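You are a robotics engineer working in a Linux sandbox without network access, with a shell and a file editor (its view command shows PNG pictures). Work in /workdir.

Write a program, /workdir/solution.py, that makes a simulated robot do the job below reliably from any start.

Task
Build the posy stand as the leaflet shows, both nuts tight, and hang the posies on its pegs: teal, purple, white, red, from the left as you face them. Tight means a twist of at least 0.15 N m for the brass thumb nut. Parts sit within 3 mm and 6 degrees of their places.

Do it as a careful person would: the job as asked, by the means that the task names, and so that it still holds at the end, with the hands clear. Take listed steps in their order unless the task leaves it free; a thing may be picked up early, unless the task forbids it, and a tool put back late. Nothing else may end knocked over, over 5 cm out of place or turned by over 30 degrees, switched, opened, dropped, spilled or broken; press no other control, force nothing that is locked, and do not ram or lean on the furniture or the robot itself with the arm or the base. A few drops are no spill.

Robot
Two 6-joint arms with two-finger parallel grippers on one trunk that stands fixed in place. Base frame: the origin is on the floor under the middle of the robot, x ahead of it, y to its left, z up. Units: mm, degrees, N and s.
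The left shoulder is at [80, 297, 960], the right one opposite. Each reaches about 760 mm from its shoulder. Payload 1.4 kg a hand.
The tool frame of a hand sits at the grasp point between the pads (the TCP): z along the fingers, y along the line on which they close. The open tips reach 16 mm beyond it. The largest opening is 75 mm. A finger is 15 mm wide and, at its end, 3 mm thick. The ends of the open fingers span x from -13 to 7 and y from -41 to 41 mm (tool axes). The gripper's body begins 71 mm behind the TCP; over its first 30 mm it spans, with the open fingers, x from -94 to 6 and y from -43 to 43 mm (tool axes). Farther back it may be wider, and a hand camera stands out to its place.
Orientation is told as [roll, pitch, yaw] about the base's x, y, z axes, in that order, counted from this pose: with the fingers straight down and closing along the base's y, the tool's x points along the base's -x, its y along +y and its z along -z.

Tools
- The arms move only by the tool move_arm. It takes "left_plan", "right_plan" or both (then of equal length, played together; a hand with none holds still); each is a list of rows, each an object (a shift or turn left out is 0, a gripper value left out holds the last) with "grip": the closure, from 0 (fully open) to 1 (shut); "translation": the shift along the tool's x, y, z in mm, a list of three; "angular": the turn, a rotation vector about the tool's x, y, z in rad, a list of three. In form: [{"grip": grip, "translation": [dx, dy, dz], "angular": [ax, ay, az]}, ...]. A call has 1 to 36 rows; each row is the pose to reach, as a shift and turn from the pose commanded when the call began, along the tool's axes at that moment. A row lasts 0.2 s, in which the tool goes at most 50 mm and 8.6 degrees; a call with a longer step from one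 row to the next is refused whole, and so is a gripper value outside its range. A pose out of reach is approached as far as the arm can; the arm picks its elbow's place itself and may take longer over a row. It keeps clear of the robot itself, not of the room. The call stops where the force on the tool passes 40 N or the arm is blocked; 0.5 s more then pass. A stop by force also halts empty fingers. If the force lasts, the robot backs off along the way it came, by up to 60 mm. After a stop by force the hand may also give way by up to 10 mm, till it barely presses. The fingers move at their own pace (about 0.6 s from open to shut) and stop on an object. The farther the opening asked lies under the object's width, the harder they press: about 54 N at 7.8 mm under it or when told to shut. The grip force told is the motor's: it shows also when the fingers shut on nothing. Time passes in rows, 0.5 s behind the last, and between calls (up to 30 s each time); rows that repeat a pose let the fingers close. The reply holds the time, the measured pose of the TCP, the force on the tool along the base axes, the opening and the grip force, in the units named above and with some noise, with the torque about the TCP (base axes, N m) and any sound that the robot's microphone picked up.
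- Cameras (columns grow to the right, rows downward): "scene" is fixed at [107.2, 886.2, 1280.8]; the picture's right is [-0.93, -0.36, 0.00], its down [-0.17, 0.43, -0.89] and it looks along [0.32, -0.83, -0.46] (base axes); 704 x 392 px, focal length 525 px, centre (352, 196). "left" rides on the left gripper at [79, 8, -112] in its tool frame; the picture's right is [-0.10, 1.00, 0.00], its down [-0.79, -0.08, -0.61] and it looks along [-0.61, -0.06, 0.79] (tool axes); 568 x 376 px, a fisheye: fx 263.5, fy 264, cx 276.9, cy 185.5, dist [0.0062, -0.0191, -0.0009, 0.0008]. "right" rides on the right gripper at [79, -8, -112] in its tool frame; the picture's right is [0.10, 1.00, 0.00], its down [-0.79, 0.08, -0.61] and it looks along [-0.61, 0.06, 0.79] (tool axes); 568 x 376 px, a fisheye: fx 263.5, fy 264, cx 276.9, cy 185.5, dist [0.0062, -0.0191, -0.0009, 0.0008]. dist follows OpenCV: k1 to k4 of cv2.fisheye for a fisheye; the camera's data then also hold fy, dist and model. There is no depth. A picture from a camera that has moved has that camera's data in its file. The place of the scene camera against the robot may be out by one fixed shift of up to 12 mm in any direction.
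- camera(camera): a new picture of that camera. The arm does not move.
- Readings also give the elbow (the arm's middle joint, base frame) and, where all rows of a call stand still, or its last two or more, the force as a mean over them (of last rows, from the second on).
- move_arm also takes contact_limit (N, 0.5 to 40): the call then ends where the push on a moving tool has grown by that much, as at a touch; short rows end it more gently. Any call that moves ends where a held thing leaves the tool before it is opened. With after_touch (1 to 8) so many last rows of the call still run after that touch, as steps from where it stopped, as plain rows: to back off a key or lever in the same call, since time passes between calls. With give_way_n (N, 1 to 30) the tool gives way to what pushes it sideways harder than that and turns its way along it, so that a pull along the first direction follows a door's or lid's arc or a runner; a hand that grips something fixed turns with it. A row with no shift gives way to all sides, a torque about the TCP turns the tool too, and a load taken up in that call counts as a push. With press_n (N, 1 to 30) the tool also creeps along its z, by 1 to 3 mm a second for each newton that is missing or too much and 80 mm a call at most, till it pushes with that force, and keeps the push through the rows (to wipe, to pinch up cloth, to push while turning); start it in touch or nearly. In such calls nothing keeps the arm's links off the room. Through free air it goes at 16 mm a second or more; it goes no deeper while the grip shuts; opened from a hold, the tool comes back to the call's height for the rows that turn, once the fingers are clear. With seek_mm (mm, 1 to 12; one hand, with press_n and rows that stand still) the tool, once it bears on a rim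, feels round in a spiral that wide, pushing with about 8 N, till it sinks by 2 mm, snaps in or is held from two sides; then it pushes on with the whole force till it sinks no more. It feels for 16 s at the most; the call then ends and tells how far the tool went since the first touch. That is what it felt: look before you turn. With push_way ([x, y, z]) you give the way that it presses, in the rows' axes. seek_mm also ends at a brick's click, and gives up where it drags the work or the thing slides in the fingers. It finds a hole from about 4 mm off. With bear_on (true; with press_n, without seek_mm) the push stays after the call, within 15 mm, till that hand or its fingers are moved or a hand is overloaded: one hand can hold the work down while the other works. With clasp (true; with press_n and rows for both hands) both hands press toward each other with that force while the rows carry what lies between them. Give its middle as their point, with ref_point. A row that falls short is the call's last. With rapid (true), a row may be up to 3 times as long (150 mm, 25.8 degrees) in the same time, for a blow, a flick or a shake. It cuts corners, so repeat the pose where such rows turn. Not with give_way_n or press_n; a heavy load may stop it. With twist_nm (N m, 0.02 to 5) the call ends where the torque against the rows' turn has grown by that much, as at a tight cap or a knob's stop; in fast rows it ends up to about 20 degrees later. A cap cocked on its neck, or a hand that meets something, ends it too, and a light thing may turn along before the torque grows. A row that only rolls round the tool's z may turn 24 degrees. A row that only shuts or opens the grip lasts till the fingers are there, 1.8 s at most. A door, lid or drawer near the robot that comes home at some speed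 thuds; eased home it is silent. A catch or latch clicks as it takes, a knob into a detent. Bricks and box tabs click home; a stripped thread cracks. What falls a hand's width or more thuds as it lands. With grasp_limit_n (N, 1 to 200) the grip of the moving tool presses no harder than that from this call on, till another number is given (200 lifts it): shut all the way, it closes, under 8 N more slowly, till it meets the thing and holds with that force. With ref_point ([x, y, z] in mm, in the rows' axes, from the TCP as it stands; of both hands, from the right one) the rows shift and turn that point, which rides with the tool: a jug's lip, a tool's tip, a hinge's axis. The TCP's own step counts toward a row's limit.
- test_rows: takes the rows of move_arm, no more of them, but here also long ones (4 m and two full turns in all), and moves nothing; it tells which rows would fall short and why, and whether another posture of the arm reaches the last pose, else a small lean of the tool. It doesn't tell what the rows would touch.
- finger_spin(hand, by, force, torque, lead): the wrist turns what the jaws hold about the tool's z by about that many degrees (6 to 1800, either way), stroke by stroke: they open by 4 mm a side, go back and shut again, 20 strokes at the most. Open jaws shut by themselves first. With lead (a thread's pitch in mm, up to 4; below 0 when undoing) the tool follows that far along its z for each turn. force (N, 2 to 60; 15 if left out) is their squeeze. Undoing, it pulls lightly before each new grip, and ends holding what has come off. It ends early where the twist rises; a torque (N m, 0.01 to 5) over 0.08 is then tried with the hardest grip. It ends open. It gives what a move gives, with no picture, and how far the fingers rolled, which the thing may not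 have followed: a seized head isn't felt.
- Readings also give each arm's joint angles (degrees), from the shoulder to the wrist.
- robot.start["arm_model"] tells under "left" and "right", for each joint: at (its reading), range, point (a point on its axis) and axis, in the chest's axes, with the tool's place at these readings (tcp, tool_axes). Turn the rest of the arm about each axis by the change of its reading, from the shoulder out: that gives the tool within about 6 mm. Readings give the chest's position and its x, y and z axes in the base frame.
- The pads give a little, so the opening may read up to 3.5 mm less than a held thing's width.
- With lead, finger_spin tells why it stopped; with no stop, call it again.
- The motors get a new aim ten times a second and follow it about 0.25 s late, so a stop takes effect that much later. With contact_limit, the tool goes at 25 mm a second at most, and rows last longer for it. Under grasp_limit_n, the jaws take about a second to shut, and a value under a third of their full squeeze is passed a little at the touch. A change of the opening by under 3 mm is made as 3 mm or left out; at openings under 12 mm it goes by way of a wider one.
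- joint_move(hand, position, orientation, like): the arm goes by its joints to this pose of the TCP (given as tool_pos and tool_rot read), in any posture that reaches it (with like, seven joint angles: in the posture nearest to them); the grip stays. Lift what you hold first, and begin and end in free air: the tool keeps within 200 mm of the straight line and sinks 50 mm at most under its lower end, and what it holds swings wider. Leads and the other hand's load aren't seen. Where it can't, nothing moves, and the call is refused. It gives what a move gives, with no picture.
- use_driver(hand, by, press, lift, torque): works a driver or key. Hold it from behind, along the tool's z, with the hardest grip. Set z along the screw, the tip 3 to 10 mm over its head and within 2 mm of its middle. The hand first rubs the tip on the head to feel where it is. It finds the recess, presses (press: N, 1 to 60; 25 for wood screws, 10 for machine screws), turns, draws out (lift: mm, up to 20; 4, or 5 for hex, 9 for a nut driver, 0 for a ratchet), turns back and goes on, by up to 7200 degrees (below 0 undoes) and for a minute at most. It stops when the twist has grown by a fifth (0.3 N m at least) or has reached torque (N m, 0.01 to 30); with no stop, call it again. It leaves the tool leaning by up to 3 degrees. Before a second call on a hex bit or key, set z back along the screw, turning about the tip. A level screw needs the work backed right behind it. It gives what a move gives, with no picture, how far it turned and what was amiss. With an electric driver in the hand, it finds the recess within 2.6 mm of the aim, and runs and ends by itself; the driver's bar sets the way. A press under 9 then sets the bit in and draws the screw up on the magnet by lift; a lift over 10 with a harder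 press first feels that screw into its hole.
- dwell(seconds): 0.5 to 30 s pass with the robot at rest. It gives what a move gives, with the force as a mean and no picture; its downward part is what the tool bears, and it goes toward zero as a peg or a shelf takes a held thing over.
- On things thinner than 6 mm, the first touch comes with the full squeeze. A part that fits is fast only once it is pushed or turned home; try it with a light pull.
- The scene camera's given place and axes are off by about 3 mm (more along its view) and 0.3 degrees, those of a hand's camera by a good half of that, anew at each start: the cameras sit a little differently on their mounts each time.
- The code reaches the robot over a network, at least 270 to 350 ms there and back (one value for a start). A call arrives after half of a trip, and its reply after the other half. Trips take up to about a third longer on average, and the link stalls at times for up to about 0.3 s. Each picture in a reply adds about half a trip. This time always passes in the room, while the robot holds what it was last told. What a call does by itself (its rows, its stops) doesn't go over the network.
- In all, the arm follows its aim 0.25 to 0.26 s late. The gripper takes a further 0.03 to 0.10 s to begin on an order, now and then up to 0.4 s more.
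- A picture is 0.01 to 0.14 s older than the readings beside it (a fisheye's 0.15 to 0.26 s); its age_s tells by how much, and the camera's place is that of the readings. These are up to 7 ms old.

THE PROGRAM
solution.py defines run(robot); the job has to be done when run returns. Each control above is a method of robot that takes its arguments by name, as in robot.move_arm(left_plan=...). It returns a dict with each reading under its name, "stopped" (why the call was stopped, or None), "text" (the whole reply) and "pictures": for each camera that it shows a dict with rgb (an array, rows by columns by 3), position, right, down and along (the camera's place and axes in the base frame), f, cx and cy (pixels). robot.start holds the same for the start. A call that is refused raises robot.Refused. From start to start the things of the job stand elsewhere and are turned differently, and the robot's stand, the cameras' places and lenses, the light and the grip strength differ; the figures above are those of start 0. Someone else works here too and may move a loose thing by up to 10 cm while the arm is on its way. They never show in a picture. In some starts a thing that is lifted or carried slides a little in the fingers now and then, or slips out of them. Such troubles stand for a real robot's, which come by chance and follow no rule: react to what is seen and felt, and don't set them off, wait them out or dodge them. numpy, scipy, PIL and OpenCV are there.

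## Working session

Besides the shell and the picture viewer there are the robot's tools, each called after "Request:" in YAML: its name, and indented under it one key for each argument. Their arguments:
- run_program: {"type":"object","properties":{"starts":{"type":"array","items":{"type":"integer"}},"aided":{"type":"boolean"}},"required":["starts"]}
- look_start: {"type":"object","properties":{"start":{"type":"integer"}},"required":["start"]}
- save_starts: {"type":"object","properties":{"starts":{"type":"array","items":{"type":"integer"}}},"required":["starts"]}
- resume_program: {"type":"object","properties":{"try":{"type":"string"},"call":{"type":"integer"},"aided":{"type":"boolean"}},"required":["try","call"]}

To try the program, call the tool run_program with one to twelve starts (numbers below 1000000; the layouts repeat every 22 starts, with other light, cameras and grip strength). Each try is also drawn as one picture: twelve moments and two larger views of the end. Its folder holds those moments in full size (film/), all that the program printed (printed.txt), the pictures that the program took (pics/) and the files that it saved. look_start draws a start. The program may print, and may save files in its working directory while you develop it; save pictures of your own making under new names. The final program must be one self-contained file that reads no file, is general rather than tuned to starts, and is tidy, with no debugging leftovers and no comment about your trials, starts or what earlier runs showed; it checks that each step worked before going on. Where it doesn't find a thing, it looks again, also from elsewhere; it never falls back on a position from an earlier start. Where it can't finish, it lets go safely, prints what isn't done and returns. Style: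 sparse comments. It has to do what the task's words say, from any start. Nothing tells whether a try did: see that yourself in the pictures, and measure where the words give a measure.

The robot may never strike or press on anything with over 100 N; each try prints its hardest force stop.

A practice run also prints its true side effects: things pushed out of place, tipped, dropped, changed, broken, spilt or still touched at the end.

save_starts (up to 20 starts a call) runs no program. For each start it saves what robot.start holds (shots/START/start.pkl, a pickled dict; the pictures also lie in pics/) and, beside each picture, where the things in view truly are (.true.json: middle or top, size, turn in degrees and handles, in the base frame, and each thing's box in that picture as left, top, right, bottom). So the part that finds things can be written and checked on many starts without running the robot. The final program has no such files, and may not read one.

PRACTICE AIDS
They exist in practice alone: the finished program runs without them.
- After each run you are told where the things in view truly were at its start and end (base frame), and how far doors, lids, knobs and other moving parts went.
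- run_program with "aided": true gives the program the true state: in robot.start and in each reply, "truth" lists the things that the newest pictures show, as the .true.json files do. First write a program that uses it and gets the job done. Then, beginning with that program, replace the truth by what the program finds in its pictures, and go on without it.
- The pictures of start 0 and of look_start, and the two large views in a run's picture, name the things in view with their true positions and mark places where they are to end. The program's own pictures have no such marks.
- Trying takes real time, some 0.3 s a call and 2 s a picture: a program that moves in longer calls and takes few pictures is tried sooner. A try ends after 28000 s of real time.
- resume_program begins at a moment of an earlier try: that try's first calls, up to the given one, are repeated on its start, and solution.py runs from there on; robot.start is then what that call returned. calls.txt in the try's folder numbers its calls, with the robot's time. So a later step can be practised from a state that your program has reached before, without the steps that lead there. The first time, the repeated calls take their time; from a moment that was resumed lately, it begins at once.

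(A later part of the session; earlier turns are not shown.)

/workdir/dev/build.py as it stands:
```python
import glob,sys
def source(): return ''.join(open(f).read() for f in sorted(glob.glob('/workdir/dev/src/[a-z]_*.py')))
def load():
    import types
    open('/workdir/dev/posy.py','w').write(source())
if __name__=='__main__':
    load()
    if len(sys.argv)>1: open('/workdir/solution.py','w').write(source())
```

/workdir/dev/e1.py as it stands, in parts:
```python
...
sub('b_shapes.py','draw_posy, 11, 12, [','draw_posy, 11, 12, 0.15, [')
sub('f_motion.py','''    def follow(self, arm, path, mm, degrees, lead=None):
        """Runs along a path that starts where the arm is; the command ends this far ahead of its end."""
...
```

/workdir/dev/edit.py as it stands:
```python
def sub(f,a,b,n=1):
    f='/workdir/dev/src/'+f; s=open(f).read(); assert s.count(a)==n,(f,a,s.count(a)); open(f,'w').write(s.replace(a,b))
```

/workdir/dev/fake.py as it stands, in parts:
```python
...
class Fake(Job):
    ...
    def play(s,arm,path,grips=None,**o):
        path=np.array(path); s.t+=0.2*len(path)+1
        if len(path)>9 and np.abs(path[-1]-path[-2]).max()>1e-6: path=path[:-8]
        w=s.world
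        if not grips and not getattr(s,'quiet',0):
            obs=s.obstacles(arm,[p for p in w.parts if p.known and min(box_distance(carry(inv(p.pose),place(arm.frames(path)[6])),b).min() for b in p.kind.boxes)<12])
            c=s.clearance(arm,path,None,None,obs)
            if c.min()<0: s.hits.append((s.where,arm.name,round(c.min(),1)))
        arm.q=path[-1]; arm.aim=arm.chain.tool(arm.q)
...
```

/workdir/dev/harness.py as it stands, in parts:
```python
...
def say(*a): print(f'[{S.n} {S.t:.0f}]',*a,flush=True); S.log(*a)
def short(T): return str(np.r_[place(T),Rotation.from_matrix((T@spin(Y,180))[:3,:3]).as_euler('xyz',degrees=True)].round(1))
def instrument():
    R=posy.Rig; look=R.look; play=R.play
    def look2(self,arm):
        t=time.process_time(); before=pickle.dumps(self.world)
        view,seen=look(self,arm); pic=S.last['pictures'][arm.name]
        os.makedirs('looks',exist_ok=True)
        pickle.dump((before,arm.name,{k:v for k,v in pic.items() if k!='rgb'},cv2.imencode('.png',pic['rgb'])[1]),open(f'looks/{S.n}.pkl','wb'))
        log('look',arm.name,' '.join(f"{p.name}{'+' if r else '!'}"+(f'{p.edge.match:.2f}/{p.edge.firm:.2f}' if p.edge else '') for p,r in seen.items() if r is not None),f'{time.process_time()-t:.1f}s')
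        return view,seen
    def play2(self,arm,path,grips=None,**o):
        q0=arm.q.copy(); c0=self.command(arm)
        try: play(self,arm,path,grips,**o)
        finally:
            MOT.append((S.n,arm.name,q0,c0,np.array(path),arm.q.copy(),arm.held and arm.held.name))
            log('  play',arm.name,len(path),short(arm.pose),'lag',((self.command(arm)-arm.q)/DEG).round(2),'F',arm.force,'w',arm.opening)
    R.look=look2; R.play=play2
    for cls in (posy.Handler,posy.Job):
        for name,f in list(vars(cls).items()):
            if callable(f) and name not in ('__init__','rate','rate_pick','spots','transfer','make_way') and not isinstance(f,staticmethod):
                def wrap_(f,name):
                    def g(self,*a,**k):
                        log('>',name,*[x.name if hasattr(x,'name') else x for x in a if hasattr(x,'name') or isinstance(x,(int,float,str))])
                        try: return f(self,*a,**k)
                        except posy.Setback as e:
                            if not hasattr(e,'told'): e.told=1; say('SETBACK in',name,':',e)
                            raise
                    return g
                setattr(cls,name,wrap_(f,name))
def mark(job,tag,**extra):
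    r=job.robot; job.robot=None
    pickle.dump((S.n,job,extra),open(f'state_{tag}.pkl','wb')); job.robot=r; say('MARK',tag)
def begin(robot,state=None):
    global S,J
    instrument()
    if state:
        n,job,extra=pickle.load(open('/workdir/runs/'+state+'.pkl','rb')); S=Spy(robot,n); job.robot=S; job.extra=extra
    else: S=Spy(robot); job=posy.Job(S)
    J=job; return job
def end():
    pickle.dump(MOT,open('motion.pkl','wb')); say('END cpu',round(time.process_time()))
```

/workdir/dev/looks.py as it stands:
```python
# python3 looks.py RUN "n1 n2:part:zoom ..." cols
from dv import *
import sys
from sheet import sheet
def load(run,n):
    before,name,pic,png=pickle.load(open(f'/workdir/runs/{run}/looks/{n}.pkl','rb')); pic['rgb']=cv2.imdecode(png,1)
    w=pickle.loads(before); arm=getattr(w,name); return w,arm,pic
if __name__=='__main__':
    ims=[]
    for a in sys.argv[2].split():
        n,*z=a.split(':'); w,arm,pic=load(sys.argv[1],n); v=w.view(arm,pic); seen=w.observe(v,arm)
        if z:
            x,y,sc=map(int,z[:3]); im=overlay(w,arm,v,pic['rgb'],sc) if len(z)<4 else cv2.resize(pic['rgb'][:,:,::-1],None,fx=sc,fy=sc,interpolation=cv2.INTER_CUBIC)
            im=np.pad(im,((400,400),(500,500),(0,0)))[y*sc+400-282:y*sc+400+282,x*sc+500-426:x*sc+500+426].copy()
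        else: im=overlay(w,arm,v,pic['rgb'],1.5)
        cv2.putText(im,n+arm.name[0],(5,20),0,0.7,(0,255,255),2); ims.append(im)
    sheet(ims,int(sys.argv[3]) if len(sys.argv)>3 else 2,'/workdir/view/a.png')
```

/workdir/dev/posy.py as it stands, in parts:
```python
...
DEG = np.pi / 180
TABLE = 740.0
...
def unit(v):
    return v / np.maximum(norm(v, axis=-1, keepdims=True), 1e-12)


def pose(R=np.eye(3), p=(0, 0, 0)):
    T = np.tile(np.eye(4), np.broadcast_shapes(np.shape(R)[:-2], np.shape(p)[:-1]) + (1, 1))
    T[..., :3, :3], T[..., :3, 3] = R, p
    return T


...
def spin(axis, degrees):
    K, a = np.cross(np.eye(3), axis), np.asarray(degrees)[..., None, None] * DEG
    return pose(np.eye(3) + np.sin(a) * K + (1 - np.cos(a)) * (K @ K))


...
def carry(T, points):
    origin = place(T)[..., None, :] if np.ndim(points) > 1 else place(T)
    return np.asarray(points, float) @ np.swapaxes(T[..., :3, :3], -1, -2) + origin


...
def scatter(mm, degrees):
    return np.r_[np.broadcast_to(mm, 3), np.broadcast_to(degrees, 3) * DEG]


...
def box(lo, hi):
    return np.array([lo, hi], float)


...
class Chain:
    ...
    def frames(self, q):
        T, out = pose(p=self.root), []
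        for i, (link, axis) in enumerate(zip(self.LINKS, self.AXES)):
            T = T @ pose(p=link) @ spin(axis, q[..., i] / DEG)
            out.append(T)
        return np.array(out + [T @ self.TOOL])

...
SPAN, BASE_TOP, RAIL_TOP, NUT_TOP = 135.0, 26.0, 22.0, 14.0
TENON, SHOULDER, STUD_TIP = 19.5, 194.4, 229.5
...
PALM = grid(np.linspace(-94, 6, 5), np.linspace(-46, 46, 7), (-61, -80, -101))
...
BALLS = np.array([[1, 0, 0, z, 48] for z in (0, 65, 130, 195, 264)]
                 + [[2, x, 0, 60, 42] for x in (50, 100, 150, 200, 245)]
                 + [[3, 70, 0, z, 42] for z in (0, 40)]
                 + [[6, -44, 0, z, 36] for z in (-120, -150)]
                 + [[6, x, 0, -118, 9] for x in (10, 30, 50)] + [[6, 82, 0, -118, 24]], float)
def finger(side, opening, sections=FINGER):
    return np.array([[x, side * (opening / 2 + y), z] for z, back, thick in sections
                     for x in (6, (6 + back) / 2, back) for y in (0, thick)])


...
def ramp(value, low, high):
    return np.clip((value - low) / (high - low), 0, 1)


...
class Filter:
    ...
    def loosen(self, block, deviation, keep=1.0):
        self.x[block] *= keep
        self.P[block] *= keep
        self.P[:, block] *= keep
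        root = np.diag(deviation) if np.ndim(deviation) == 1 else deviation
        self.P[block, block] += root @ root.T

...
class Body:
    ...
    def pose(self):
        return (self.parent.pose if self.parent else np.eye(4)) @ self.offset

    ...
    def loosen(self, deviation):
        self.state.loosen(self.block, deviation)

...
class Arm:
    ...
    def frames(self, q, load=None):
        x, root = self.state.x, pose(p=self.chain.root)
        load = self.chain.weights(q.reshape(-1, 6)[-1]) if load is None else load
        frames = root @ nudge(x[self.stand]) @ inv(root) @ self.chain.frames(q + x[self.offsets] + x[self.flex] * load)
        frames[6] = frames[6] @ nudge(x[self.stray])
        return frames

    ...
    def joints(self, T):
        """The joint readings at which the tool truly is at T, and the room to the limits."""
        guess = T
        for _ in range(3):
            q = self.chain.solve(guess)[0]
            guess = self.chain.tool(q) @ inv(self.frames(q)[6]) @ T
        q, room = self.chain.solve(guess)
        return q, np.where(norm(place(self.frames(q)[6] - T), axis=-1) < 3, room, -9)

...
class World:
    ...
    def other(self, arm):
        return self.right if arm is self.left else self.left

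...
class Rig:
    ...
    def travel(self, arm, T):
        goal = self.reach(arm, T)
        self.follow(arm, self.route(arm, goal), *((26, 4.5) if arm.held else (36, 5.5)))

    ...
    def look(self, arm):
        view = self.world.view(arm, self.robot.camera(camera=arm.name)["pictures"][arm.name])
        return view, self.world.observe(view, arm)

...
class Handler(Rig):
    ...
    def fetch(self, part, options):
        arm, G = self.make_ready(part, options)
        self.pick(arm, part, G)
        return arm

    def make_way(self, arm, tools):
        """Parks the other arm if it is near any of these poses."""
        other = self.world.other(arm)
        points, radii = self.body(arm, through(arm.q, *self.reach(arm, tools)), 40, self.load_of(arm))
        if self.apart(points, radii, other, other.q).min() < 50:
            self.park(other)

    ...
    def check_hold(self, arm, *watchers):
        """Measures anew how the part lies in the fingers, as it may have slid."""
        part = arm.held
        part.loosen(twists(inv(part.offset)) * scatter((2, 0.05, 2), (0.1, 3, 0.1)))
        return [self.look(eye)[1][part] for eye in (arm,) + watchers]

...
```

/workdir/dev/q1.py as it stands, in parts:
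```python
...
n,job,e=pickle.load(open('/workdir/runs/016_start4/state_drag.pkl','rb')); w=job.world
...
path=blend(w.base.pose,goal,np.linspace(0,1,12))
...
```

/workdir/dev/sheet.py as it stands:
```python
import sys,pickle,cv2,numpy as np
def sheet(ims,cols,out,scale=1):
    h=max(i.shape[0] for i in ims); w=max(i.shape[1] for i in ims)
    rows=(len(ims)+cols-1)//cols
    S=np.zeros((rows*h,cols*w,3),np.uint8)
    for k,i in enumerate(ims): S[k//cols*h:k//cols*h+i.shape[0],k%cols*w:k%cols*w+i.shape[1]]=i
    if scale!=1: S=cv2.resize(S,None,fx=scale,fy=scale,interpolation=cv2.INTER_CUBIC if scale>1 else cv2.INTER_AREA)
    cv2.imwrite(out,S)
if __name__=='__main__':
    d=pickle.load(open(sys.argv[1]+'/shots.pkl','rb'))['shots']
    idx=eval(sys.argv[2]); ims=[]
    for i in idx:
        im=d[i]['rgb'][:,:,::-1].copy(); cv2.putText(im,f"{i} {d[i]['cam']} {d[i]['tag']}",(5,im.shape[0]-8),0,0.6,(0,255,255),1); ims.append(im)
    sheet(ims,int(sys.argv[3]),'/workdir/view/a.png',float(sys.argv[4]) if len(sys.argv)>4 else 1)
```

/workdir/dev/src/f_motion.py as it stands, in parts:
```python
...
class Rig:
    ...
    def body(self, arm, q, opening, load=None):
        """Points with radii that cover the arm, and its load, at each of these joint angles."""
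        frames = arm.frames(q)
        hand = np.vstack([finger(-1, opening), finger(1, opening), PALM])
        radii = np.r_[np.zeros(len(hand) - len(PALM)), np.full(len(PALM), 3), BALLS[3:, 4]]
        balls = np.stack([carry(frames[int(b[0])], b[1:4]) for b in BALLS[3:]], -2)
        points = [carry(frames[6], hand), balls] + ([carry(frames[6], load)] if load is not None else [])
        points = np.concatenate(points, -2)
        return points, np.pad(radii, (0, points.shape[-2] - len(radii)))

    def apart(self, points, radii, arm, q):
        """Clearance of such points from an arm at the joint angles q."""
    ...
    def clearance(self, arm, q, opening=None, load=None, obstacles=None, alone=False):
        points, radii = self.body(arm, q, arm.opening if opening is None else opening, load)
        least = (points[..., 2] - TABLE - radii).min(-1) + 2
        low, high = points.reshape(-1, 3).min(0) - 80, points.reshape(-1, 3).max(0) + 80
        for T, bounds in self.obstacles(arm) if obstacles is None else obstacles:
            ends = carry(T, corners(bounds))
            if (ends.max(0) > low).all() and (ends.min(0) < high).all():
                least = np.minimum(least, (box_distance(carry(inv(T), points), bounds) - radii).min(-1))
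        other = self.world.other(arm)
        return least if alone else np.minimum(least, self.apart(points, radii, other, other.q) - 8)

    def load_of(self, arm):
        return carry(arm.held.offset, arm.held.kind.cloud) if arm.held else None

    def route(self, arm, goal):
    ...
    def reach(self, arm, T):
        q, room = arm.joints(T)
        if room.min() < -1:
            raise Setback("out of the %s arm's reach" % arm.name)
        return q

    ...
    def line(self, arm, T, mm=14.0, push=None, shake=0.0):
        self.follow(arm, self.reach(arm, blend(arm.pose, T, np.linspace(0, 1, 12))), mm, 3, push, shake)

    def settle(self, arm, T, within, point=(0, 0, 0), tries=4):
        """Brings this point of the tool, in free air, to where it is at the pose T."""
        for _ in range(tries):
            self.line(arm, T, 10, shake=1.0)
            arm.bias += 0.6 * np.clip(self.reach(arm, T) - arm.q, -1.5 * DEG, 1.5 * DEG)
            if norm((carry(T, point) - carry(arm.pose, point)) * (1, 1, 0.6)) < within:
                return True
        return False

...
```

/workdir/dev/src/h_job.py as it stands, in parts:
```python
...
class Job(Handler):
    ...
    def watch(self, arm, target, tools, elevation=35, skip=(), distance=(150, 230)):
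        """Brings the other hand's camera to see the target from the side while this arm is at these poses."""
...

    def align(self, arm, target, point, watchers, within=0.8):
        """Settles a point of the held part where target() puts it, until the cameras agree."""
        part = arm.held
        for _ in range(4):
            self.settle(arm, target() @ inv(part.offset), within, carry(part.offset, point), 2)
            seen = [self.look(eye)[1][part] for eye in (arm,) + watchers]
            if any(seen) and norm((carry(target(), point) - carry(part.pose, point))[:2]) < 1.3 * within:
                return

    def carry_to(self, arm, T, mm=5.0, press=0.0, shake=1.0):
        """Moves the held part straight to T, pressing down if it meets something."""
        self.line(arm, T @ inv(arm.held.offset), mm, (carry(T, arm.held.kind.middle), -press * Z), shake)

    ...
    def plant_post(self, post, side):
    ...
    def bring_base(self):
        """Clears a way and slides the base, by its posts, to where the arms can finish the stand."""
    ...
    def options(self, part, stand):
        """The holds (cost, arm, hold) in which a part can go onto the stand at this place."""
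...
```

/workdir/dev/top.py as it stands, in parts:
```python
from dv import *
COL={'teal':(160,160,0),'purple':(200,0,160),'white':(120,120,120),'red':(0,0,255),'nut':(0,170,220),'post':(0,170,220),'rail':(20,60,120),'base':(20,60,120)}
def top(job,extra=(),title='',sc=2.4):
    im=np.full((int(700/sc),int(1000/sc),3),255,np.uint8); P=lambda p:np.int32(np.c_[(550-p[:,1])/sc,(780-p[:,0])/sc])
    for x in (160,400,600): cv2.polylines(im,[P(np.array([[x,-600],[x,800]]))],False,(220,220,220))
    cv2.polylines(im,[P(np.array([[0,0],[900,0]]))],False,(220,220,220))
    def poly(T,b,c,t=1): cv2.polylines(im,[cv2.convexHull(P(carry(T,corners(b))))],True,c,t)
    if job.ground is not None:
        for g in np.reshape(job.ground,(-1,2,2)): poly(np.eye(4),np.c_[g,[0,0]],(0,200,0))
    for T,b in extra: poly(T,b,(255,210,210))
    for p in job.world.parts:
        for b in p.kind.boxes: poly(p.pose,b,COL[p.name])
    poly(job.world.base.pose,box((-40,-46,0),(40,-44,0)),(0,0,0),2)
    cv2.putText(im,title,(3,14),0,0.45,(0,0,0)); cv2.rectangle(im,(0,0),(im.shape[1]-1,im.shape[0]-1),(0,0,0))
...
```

```bash
cd /workdir/dev; export OMP_NUM_THREADS=1 OPENBLAS_NUM_THREADS=1; python3 - <<'E'
from edit import sub
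sub('f_motion.py','''        hand = np.vstack([finger(-1, opening), finger(1, opening), PALM])
        radii = np.r_[np.zeros(len(hand) - len(PALM)), np.full(len(PALM), 3), BALLS[3:, 4]]
        balls = np.stack([carry(frames[int(b[0])], b[1:4]) for b in BALLS[3:]], -2)
        points = [carry(frames[6], hand), balls] + ([carry(frames[6], load)] if load is not None else [])
        points = np.concatenate(points, -2)
        return points, np.pad(radii, (0, points.shape[-2] - len(radii)))
''','''        hand = np.vstack([PALM, finger(-1, opening), finger(1, opening)] + ([] if load is None else [load]))
        balls = np.stack([carry(frames[int(b[0])], b[1:4]) for b in BALLS[4:]], -2)
        return (np.concatenate([balls, carry(frames[6], hand)], -2),
                np.r_[BALLS[4:, 4], np.full(len(PALM), 3), np.zeros(len(hand) - len(PALM))])
''')
sub('f_motion.py','''        least = (points[..., 2] - TABLE - radii).min(-1) + 2
        low, high''','''        other = self.world.other(arm)
        least = np.inf if alone else self.apart(points, radii, other, other.q) - 8
        # The elbow and forearm stay high above everything but the other arm.
        points, radii = points[..., 5:, :], radii[5:]
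        least = np.minimum(least, (points[..., 2] - TABLE - radii).min(-1) + 2)
        low, high''')
sub('f_motion.py','''        other = self.world.other(arm)
        return least if alone else np.minimum(least, self.apart(points, radii, other, other.q) - 8)
''','''        return least
''')
E
sed -i 's/round(c.min(),1)/round(float(c.min()),1)/' fake.py; python3 build.py; timeout 570 python3 fake.py "range(22)"
```

```text
1 203s cpu 18 Lpost Lpost Lpost Rdrag31  []
0 239s cpu 25 Lpost Lpost Lpost Lpost Ldrag31  []
2 384s cpu 27 Lpost Rpost Lpost Lpost Lrail Rdrag19 Ldrag13  []
3 286s cpu 27 Lpost Lpost Lpost Lrail Rwhite Ldrag31  []
4 274s cpu 17 Lpost Lpost Lpost Lpost Lrail Rdrag31  []
6 279s cpu 30 Lpost Lpost Lpost Lpost Lrail Ldrag31  []
5 174s cpu 43 Lpost Lpost Lpost Ldrag31 FAIL no free way for the left arm []
7 337s cpu 25 Lpost Lpost Lpost Lpost NOWATCH Lrail Ldrag16 Rdrag16  []
8 444s cpu 40 Lpost Lpost Lpost Lrail Lnut Rdrag13 Rdrag9 Ldrag7 Rdrag5  [('drag', 'right', -3.1), ('drag', 'right', -3.0), ('drag', 'right', -2.9)]
9 172s cpu 26 Lpost Lpost Ldrag31  []
10 422s cpu 32 Lpost Lpost Lpost Lpost NOWATCH Lrail Lnut Lnut Ldrag17 Rdrag15  []
11 292s cpu 29 Lpost Lpost Lpost Lpost Lrail Ldrag31  []
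12 202s cpu 36 Lpost Lpost Lpost Lpost Rred FAIL no free way for the right arm []
13 272s cpu 32 Lpost Lpost Lpost Lpost Lrail Ldrag31  []
14 374s cpu 23 Lpost Lpost Lpost Lpost Lrail Rdrag18 Ldrag12 Ldrag3  []
15 447s cpu 29 Lpost Lpost Lpost Lpost Lrail Lnut Rdrag13 Rdrag8 Ldrag9 Ldrag4  [('drag', 'right', -43.7), ('drag', 'left', -7.0)]
16 286s cpu 23 Lpost Lpost Lpost Lpost Lrail Rdrag31  []
17 394s cpu 21 Lpost Lpost Lpost Lpost Rrail Lnut Ldrag17 Rdrag15  []
19 276s cpu 14 Lpost Lpost Lpost Lpost Lrail Rdrag31  []
18 277s cpu 26 Lpost Lpost Lpost Lpost Lrail Ldrag31  []
21 243s cpu 18 Lpost Lpost Lpost Lrail Rdrag31  []
20 241s cpu 26 Lpost Lpost Lpost Lrail Ldrag31  []
```

View /workdir/view/a.png

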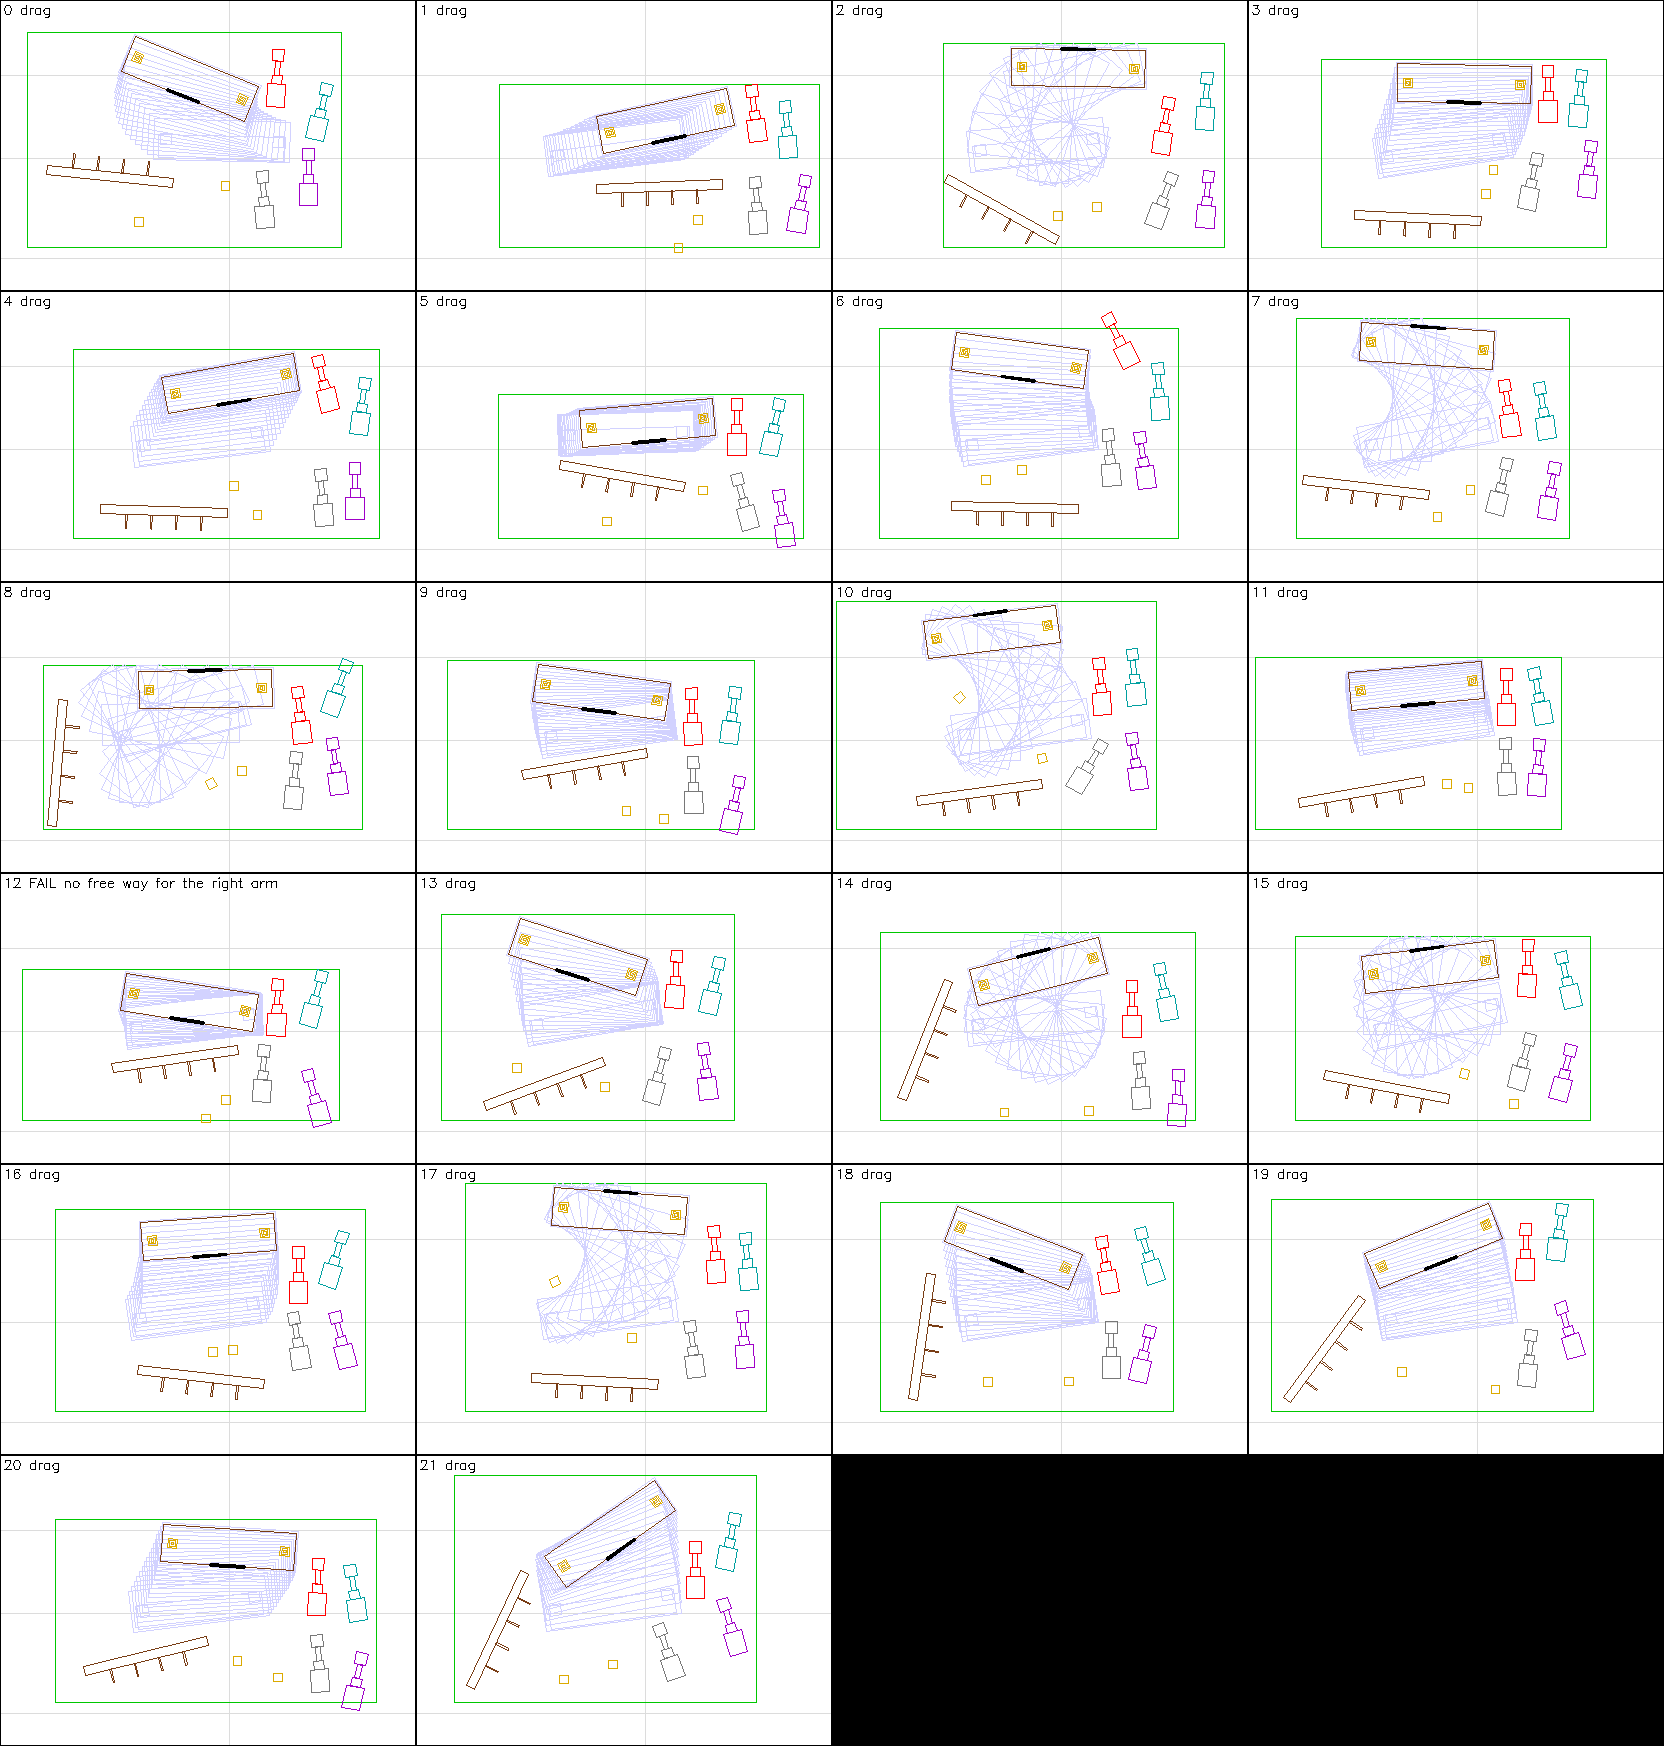

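```bash
cd /workdir/dev; cat >> src/h_job.py <<'E'

    def stud(self, side):
        return carry(self.planted[side].pose, STUD_TIP * X)

    def fit_rail(self):
        base, rail = self.world.base, self.world.rail
        arm = self.fetch(rail, self.options(rail, base.pose))
        far = max((-1, 1), key=lambda side: norm(self.stud(side) - arm.chain.root))

        def above(far_height, near_height):
            ends = self.stud(far) + far_height * Z, self.stud(-far) + near_height * Z
            along = unit(ends[0] - ends[1]) * far
            across = unit(np.cross(Z, along))
            return pose(np.c_[along, across, np.cross(along, across)], np.mean(ends, 0))

        def height(side):
            return (carry(rail.pose, side * SPAN * X) - self.stud(side))[2]

        tools = np.array([above(25, 25), above(-35, -35), above(4, 12)]) @ inv(rail.offset)
        self.make_way(arm, tools)
        self.travel(arm, tools[0])
        watchers = self.watch(arm, self.stud(far), tools, 15, [rail, self.planted[far]])
        self.check_hold(arm, *watchers)
        return arm, far, above, height, watchers
E
python3 build.py; cd ..; sed -i "s/'rate','rate_pick','spots','transfer','make_way'/'tightness','spots','in_the_way','make_way','post_costs','lying_parts','walls_and','stud','options','carry_to','post_options'/" dev/harness.py; cat > solution.py <<'E'
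import sys; sys.path.insert(0,'/workdir/dev')
from harness import *
import harness as H
def run(robot):
    job=begin(robot,'016_start4/state_drag'); w=job.world; e=job.extra
    post,seat=e['post'],e['seat']; arm=w.left
    try:
        job.ground=box((185,-350),(630,380)); job.reserved=[]; job.planted={1:post}
        w.rail.loosen(scatter((3,3,0),(0,0,2)))
        p2=[p for p in w.posts if p is not post][0]
        job.plant_post(p2,-1)
        job.look(w.left); job.look(w.right)
        mark(job,'posts')
        job.bring_base()
        say('base',short(w.base.pose@spin(Y,180)))
        mark(job,'base')
        arm,far,above,height,watchers=job.fit_rail()
        job.align(arm,lambda:above(4,12),far*SPAN*X,watchers)
        say('ends',[carry(w.rail.pose,s*SPAN*X)-job.stud(s) for s in (far,-far)])
        mark(job,'rail_over',far=far,arm=arm)
    finally: end()
E
```

```text
(no output)
```

Request:
resume_program:
  try: "016_start4"
  call: 104

```text
start 4: the program crashed; ended at 517 s after 94 calls; force stops 0; side effects: none; picture: runs/021_start4/film.png
truly, at the start (base frame, mm): stand base middle [557.0, -4.0, 753.0], turned -80.0 degrees; square post middle [498.0, 206.0, 751.0], turned -94.0 degrees; square post middle [545.0, 306.0, 751.0], turned -97.0 degrees; peg rail middle [407.0, 8.0, 751.0], turned -88.0 degrees; teal posy middle [504.0, -319.0, 751.0], turned -97.0 degrees; purple posy middle [300.0, -302.0, 751.0], turned -90.0 degrees; white posy middle [284.0, -224.0, 751.0], turned -86.0 degrees; red posy middle [559.0, -227.0, 751.0], turned -76.0 degrees; brass thumb nut middle [312.0, -12.0, 747.0], turned -15.0 degrees; brass thumb nut middle [242.0, -68.0, 747.0], turned -104.0 degrees
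truly, at the end (base frame, mm): stand base middle [437.0, 62.0, 753.0], turned -91.0 degrees; square post middle [435.0, -73.0, 860.0], turned -180.0 degrees; square post middle [439.0, 197.0, 860.0], turned -91.0 degrees; peg rail middle [307.0, 209.0, 751.0], turned -103.0 degrees; teal posy middle [504.0, -319.0, 751.0], turned -97.0 degrees; purple posy middle [300.0, -302.0, 751.0], turned -90.0 degrees; white posy middle [284.0, -224.0, 751.0], turned -86.0 degrees; red posy middle [559.0, -227.0, 751.0], turned -76.0 degrees; brass thumb nut middle [312.0, -12.0, 747.0], turned -15.0 degrees; brass thumb nut middle [242.0, -68.0, 747.0], turned -104.0 degrees; red berry cluster middle [522.0, 467.0, 766.0], turned 169.0 degrees; cream rose middle [522.0, 543.0, 766.0], turned 132.0 degrees; teal succulent middle [600.0, 467.0, 765.0], turned -117.0 degrees; cream rose middle [600.0, 543.0, 766.0], turned -154.0 degrees; drilled board middle [600.0, 505.0, 749.0], turned -90.0 degrees
[163 402] MARK posts
[193 493] base [440.7  51.4 740.    0.   -0.  -91.6]
[193 493] MARK base
[198 517] SETBACK in confirm : the rail isn't where it was
[198 517] END cpu 27
Traceback (most recent call last):
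  File "solution.py", line 17, in run
    arm,far,above,height,watchers=job.fit_rail()
                                  ~~~~~~~~~~~~^^
  File "/workdir/dev/harness.py", line 45, in g
    try: return f(self,*a,**k)
                ~^^^^^^^^^^^^^
  File "/workdir/dev/posy.py", line 1501, in fit_rail
    arm = self.fetch(rail, self.options(rail, base.pose))
  File "/workdir/dev/harness.py", line 45, in g
    try: return f(self,*a,**k)
                ~^^^^^^^^^^^^^
  File "/workdir/dev/posy.py", line 1234, in fetch
    self.pick(arm, part, G)
    ~~~~~~~~~^^^^^^^^^^^^^^
  File "/workdir/dev/harness.py", line 45, in g
    try: return f(self,*a,**k)
                ~^^^^^^^^^^^^^
  File "/workdir/dev/posy.py", line 1261, in pick
    self.confirm(arm, part)
    ~~~~~~~~~~~~^^^^^^^^^^^
  File "/workdir/dev/harness.py", line 45, in g
    try: return f(self,*a,**k)
                ~^^^^^^^^^^^^^
  File "/workdir/dev/posy.py", line 1251, in confirm
    raise Setback("the %s isn't where it was" % part.name)
posy.Setback: the rail isn't where it was
```

```bash
cd /workdir/dev; export OMP_NUM_THREADS=1 OPENBLAS_NUM_THREADS=1; grep -v "  play" ../runs/021_start4/log.txt | cut -c1-170; tail -8 ../runs/021_start4/log.txt; python3 looks.py 021_start4 "193 198" 2
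```

```text
[104 259] > plant_post post -1
[104 259] > fetch post
[104 259] > make_ready post
[104 259] > find post
[104 259] > plan post
[104 259] > pick left post
[107 270] > confirm left post
[108 270] look left base+0.78/0.52 rail+0.95/0.80 post+0.91/0.81 red!0.53/0.61 0.2s
[113 283] > seize left post
[114 286] > put_down left
[115 291] > check_hold left
[116 291] look left rail+0.86/0.77 post+0.99/0.98 post+0.95/0.74 red!0.59/0.63 nut+1.00/1.00 0.4s
[118 296] > let_go left 34
[120 299] > find post
[120 299] > plan post
[120 299] > pick left post
[122 305] > confirm left post
[123 305] look left base+0.89/0.68 rail+0.91/0.86 post+0.96/0.97 post+0.91/0.50 red!0.56/0.63 nut+0.88/0.79 0.3s
[127 315] > seize left post
[130 331] > watch left
[133 344] > check_hold left right
[134 344] look left base+1.00/1.00 post+1.00/1.00 post+0.89/0.50 red+0.78/0.74 0.3s
[135 344] look right base+1.00/1.00 post+0.79/0.53 0.3s
[135 344] > align left
[138 352] look left base+0.89/0.71 post+0.99/0.98 post+0.82/0.42 red+0.65/0.65 0.3s
[139 352] look right base+1.00/1.00 post+0.90/0.61 0.4s
[142 359] look left base+0.89/0.71 post+0.97/0.95 post+0.82/0.46 red+0.72/0.69 0.3s
[143 359] look right base+1.00/1.00 post+0.90/0.59 0.3s
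[146 366] look left base+0.86/0.66 post+0.98/0.95 post+0.87/0.46 red+0.68/0.68 0.2s
[147 366] look right base+1.00/1.00 post+0.90/0.59 0.3s
[150 374] look left base+0.88/0.68 post+0.99/0.98 post+0.83/0.46 red+0.71/0.69 0.4s
[151 374] look right base+1.00/1.00 post+0.92/0.70 0.4s
[152 379] > align left
[155 385] look left base+0.87/0.66 post+0.95/0.91 post+0.83/0.46 red+0.68/0.65 0.3s
[156 385] look right base+1.00/1.00 post+0.91/0.68 0.3s
[159 398] > let_go left 45
[162 402] look left base+0.88/0.67 rail+0.98/0.98 post+0.95/0.35 post+1.00/1.00 red+0.64/0.61 0.2s
[163 402] look right base+1.00/1.00 post+0.91/0.82 0.2s
[163 402] MARK posts
[163 402] > bring_base
[163 402] > slides
[163 402] > grabs
[163 402] > plan rail
[163 402] > make_ready rail
[163 402] > find rail
[163 402] > plan rail
[163 402] > pick left rail
[168 428] > confirm left rail
[169 428] look left base+0.96/0.74 rail+0.89/0.73 red+0.79/0.80 nut+0.84/0.82 nut+0.87/0.83 0.4s
[173 439] > seize left rail
[174 442] > put_down left
[175 448] > check_hold left
[176 448] look left base+0.86/0.77 rail+0.92/0.80 post+0.99/0.98 red!0.57/0.63 0.2s
[178 452] > let_go left 34
[180 456] > find rail
[180 456] > plan rail
[180 456] > drag left post
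[184 467] look left base+1.00/1.00 post+0.99/0.97 post+0.98/0.79 teal!0.55/0.57 red+0.70/0.68 0.3s
[193 493] look left base+1.00/1.00 post+0.99/0.97 post+0.88/0.74 teal!0.57/0.60 red+0.69/0.73 0.4s
[193 493] base [440.7  51.4 740.    0.   -0.  -91.6]
[193 493] MARK base
[193 493] > fit_rail
[193 493] > fetch rail
[193 493] > make_ready rail
[193 493] > find rail
[193 493] > plan rail
[193 493] > pick right rail
[197 517] > confirm right rail
[198 517] look right base+0.72/0.50 rail!0.45/0.06 post+0.93/0.91 0.4s
[198 517] SETBACK in confirm : the rail isn't where it was
[198 517] END cpu 27
[193 493] > pick right rail
[195 507]   play left 39 [ 270.9  389.3 1011.4    0.   -10.3   19.9] lag [ 0.23 -0.06  0.38 -0.14 -0.16  0.19] F [ 0.4 -0.6  0.3] w 45.2
[196 509]   play right 2 [ 269.1 -390.3 1010.2   -0.1  -10.1  -20.2] lag [ 0.06 -0.02  0.04 -0.01  0.12 -0.08] F [-0.7  0.5 -0.7] w 44.8
[197 517]   play right 30 [274.4  73.1 809.   -0.4 -40.4  76.2] lag [-0.06  0.41 -0.13  0.16  0.42 -0.24] F [ 1.   1.2 -1.1] w 44.8
[197 517] > confirm right rail
[198 517] look right base+0.72/0.50 rail!0.45/0.06 post+0.93/0.91 0.4s
[198 517] SETBACK in confirm : the rail isn't where it was
[198 517] END cpu 27
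```

View /workdir/view/a.png

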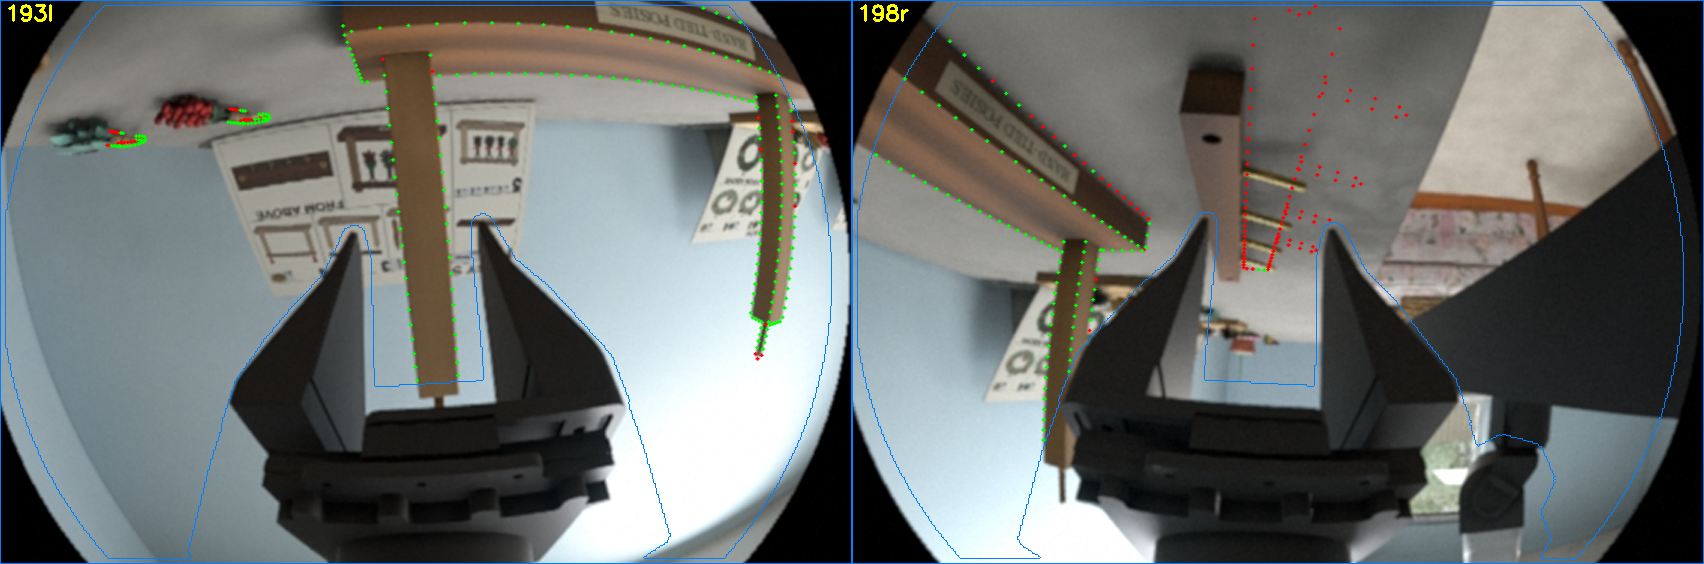

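```bash
cd /workdir; grep "  play" runs/021_start4/log.txt | sed -n '22,62p' | cut -c1-150
```

```text
[131 333]   play right 2 [ 268.8 -389.8 1009.8    0.2  -10.2  -20.5] lag [-0.02  0.06 -0.24  0.28 -0.09 -0.41] F [-0.1  0.2  0. ] w 0.0
[133 344]   play right 36 [540.1  31.3 875.1  20.  -49.1  24.7] lag [ 0.2   0.11  0.45 -0.38 -0.07  0.08] F [ 0.1 -0.1  0.9] w 0.0
[136 349]   play left 14 [528.1 123.4 859.5   0.  -73.6 -11.4] lag [ 0.05 -0.23 -0.33 -0.94 -0.07  0.16] F [-0.1 -0.3 -0.6] w 21.2
[137 352]   play left 10 [529.  122.8 861.3   0.4 -73.8 -11.8] lag [ 0.18 -0.16 -0.24 -1.05 -0.23  0.1 ] F [ 0.   0.3 -0.1] w 21.2
[140 356]   play left 10 [529.8 124.1 861.1  -0.2 -74.1 -11.2] lag [-0.02 -0.32 -0.23 -0.68  0.02  0.04] F [ 0.  -0.1 -0.4] w 21.2
[141 359]   play left 10 [528.6 122.9 861.5  -0.4 -73.8 -11. ] lag [ 0.07 -0.06 -0.22 -1.13  0.07  0.18] F [ 1.  -0.3 -1.6] w 21.2
[144 363]   play left 10 [529.5 124.4 860.3   0.1 -73.8 -11.1] lag [-0.02 -0.23 -0.05 -1.25 -0.08  0.16] F [ 0.5  0.2 -1. ] w 21.2
[145 366]   play left 10 [529.6 123.4 861.9   0.2 -74.4 -11.5] lag [ 0.04 -0.33 -0.15 -0.52 -0.1  -0.03] F [ 0.5  0.6 -0.7] w 21.2
[148 371]   play left 10 [528.  124.6 859.8  -0.7 -73.7 -10.5] lag [-0.06 -0.28 -0.36 -0.72  0.01  0.19] F [ 0.7 -0.7 -1.4] w 21.2
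[149 374]   play left 10 [528.3 124.  860.3   0.2 -73.7 -11.4] lag [-0.   -0.19 -0.29 -1.07 -0.08  0.11] F [ 0.3  0.6 -0.6] w 21.2
[152 379]   play left 16 [529.8 123.2 854.2   0.  -74.9 -11.3] lag [ 0.03  0.45 -0.45 -0.48 -0.12 -0.15] F [-2.1 -0.2  1.1] w 21.2
[153 382]   play left 11 [529.1 123.1 862.5  -0.4 -74.2 -10.7] lag [ 0.09 -0.05 -0.24 -0.94 -0.21  0.18] F [-0.8  0.   0.1] w 21.2
[154 385]   play left 10 [530.2 124.  861.    0.2 -73.9 -11.7] lag [-0.15 -0.21  0.06 -1.21  0.26 -0.08] F [ 1.1 -0.6 -2.3] w 21.2
[157 391]   play left 16 [529.5 123.6 850.   -0.3 -74.4 -11. ] lag [ 0.   -0.06 -0.16 -0.64  0.01 -0.04] F [-0.6  0.2 -0.2] w 21.2
[158 395]   play left 16 [529.1 123.6 835.7  -0.  -73.9 -11.1] lag [ 0.03  0.02  0.28  0.2  -0.25  0.06] F [0.4 0.1 0.6] w 21.2
[159 398]   play left 11 [529.1 124.2 836.1  -0.2 -74.1 -10.6] lag [-0.06 -0.2  -0.18 -0.77 -0.1   0.09] F [-0.7 -0.6 -0.7] w 21.2
[160 400]   play left 2 [529.2 123.4 837.   -0.3 -74.3 -10.6] lag [ 0.05 -0.17 -0.16 -0.62 -0.22  0.1 ] F [-1.   1.1 -0.3] w 45.2
[161 402]   play left 9 [481.7 132.7 848.7   0.4 -74.2 -11.5] lag [-0.16 -0.23  0.05 -0.04  0.32 -0.23] F [ 1.   0.3 -0.8] w 45.2
[165 417]   play right 32 [ 270.2 -390.  1010.    -0.1  -10.1  -20.3] lag [ 0.08  0.07 -0.09  0.02  0.12 -0.07] F [-0.3 -0.3  1.1] w 0.0
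[166 418]   play left 2 [481.8 133.4 850.    0.4 -74.3 -11.3] lag [-0.13 -0.19  0.01 -0.05  0.29 -0.21] F [ 0.3  0.1 -1. ] w 45.2
[168 428]   play left 35 [426.1   1.4 805.7   0.4 -12.1 -90.6] lag [ 0.01  0.26 -0.25  0.26 -0.19  0.34] F [-1.2  0.3  0.2] w 45.2
[170 430]   play left 2 [426.2   2.1 806.    0.2 -12.1 -90.5] lag [ 0.01  0.26 -0.25  0.26 -0.19  0.34] F [-1.2  0.5  0.2] w 45.2
[171 434]   play left 12 [426.    0.4 788.1  -0.  -12.2 -90.8] lag [-0.04 -0.    0.09 -0.23  0.19 -0.07] F [-1.   0.7  0. ] w 45.2
[172 437]   play left 14 [426.6   1.1 759.8   0.3 -12.  -90.6] lag [-0.01  0.03 -0.16  0.12 -0.09  0.12] F [ 0.4 -0.3  0.2] w 45.2
[173 439]   play left 2 [426.3   1.  759.7   0.1 -11.9 -90.6] lag [-0.   -0.13  0.16 -0.25 -0.05  0.09] F [-1.7  1.2 -0.3] w 21.2
[174 442]   play left 10 [425.8   2.3 799.2  -0.4 -11.5 -90.5] lag [-0.09 -1.12  0.   -0.12  0.02 -0.01] F [ 0.2 -1.  -1.3] w 21.2
[175 448]   play left 23 [ 288.9  140.6  804.3   -0.4  -11.8 -103.6] lag [-0.16 -0.46  0.21 -0.57  0.16 -0.11] F [-0.4 -1.1 -1.5] w 21.2
[177 450]   play left 7 [ 288.8  139.2  768.3    0.7  -12.2 -103.8] lag [ 0.09  0.08 -0.11 -0.29  0.11 -0.02] F [-0.2  0.2 -0.9] w 21.2
[178 452]   play left 6 [ 289.1  138.9  759.7    0.7  -12.2 -103.8] lag [ 0.07  0.32  0.06 -0.67  0.14 -0.02] F [ 0.9 -0.2 -0.6] w 21.2
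[179 454]   play left 2 [ 289.5  138.5  759.     0.9  -12.2 -103.7] lag [ 0.13  0.22 -0.04 -0.25  0.06  0.18] F [-0.1 -0.1  0.8] w 34.4
[180 456]   play left 8 [ 288.7  139.5  802.8    0.6  -12.1 -103.7] lag [-0.06 -0.21 -0.14 -0.04  0.01 -0.05] F [-0.1  0.1  0. ] w 34.4
[181 459]   play left 2 [ 289.1  138.6  803.7    0.9  -12.3 -103.7] lag [ 0.03  0.04 -0.2   0.11 -0.01  0.11] F [-0.1  0.  -0.8] w 50.4
[183 467]   play left 33 [ 423.6 -129.5  857.     0.8  -69.   -12.3] lag [-0.06  0.23  0.   -0.5  -0.05 -0.14] F [-0.1  1.2  0.4] w 50.4
[185 471]   play left 12 [ 442.3 -134.3  847.9    0.2  -68.7  -11.7] lag [-0.11 -0.07  0.19 -0.54  0.09  0.22] F [-0.6  0.2 -0.2] w 50.4
[186 475]   play left 15 [ 473.2 -141.8  837.5   -0.1  -69.3  -11.5] lag [ 0.08  0.07 -0.1   0.07 -0.19  0.03] F [-0.3  0.7  0.3] w 50.4
[187 478]   play left 10 [ 474.2 -141.4  835.8   -0.2  -69.   -11.5] lag [ 0.01 -0.09  0.    0.06 -0.01  0.07] F [-0.1 -0.1 -1.2] w 50.4
[188 479]   play left 2 [ 474.4 -141.2  836.    -0.1  -69.   -11.3] lag [ 0.02 -0.1   0.11 -0.13 -0.19  0.17] F [0.2 0.1 0.2] w 21.2
[189 485]   play left 23 [430.9 -80.6 836.5  -4.6 -67.8   8. ] lag [ 0.44 -0.22  0.99  2.54  3.34 -1.79] F [ 3.  -2.3 -0.4] w 21.2
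[190 489]   play left 18 [428.8 -84.6 836.2   0.5 -68.3   2.7] lag [-0.07  0.21  0.1  -0.64  0.85 -0.1 ] F [-0.5  0.6  0.5] w 21.2
[191 491]   play left 2 [429.  -84.9 836.5   0.2 -68.4   3. ] lag [-0.06  0.2   0.11 -0.51  0.8  -0.11] F [0.5 0.1 1.4] w 45.2
[192 493]   play left 8 [379.3 -88.3 854.9   0.7 -68.1   2.5] lag [-0.15 -0.49  0.5  -0.29  0.2   0.02] F [ 0.3 -1.4 -0.4] w 45.2
```

```bash
cd /workdir/dev; python3 - <<'E'
from edit import sub
sub('f_motion.py','''        for _ in range(tries):
            self.line(arm, T, 10, shake=1.0)
            arm.bias += 0.6 * np.clip(self.reach(arm, T) - arm.q, -1.5 * DEG, 1.5 * DEG)
''','''        for _ in range(tries):
            self.line(arm, T, 10, shake=1.0)
            lag = np.clip(self.reach(arm, T) - arm.q, -1.5 * DEG, 1.5 * DEG)
            arm.bias += lag * (0.25 + 0.5 * ramp(np.abs(lag), 0.3 * DEG, 0.9 * DEG))
''')
sub('h_job.py','watchers, within=0.8):','watchers, within=1.0):')
sub('h_job.py','''        for _ in range(4):
            self.settle(arm, target()''','''        for _ in range(3):
            self.settle(arm, target()''')
E
python3 build.py; cd ..; cat > solution.py <<'E'
import sys; sys.path.insert(0,'/workdir/dev')
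from harness import *
import harness as H
def run(robot):
    job=begin(robot,'021_start4/state_base'); w=job.world; e=job.extra
    try:
        for i in range(3):
            try: arm,far,above,height,watchers=job.fit_rail(); break
            except Setback: pass
        def ends(): say('ends',[(carry(w.rail.pose,s*SPAN*X)-job.stud(s)).round(1) for s in (far,-far)])
        job.align(arm,lambda:above(4,14),far*SPAN*X,watchers); ends()
        mark(job,'rail_over',far=far,arm=arm)
        for i in range(4):
            job.carry_to(arm,above(-9,5),3); ends()
            for eye in w.arms: job.look(eye)
            ends()
            if height(far)<-4: break
            job.align(arm,lambda:above(4,14),far*SPAN*X,watchers); ends()
        for i in range(4):
            job.carry_to(arm,above(-12,-10),3); ends()
            for eye in w.arms: job.look(eye)
            ends()
            if height(-far)<-4: break
            job.carry_to(arm,above(-9,5),3); ends()
        for i in range(2):
            job.carry_to(arm,above(-35,-35),4,press=1); ends()
        for eye in w.arms: job.look(eye)
        ends()
        mark(job,'rail_down',far=far,arm=arm)
    finally: end()
E
```

```text
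(no output)
```

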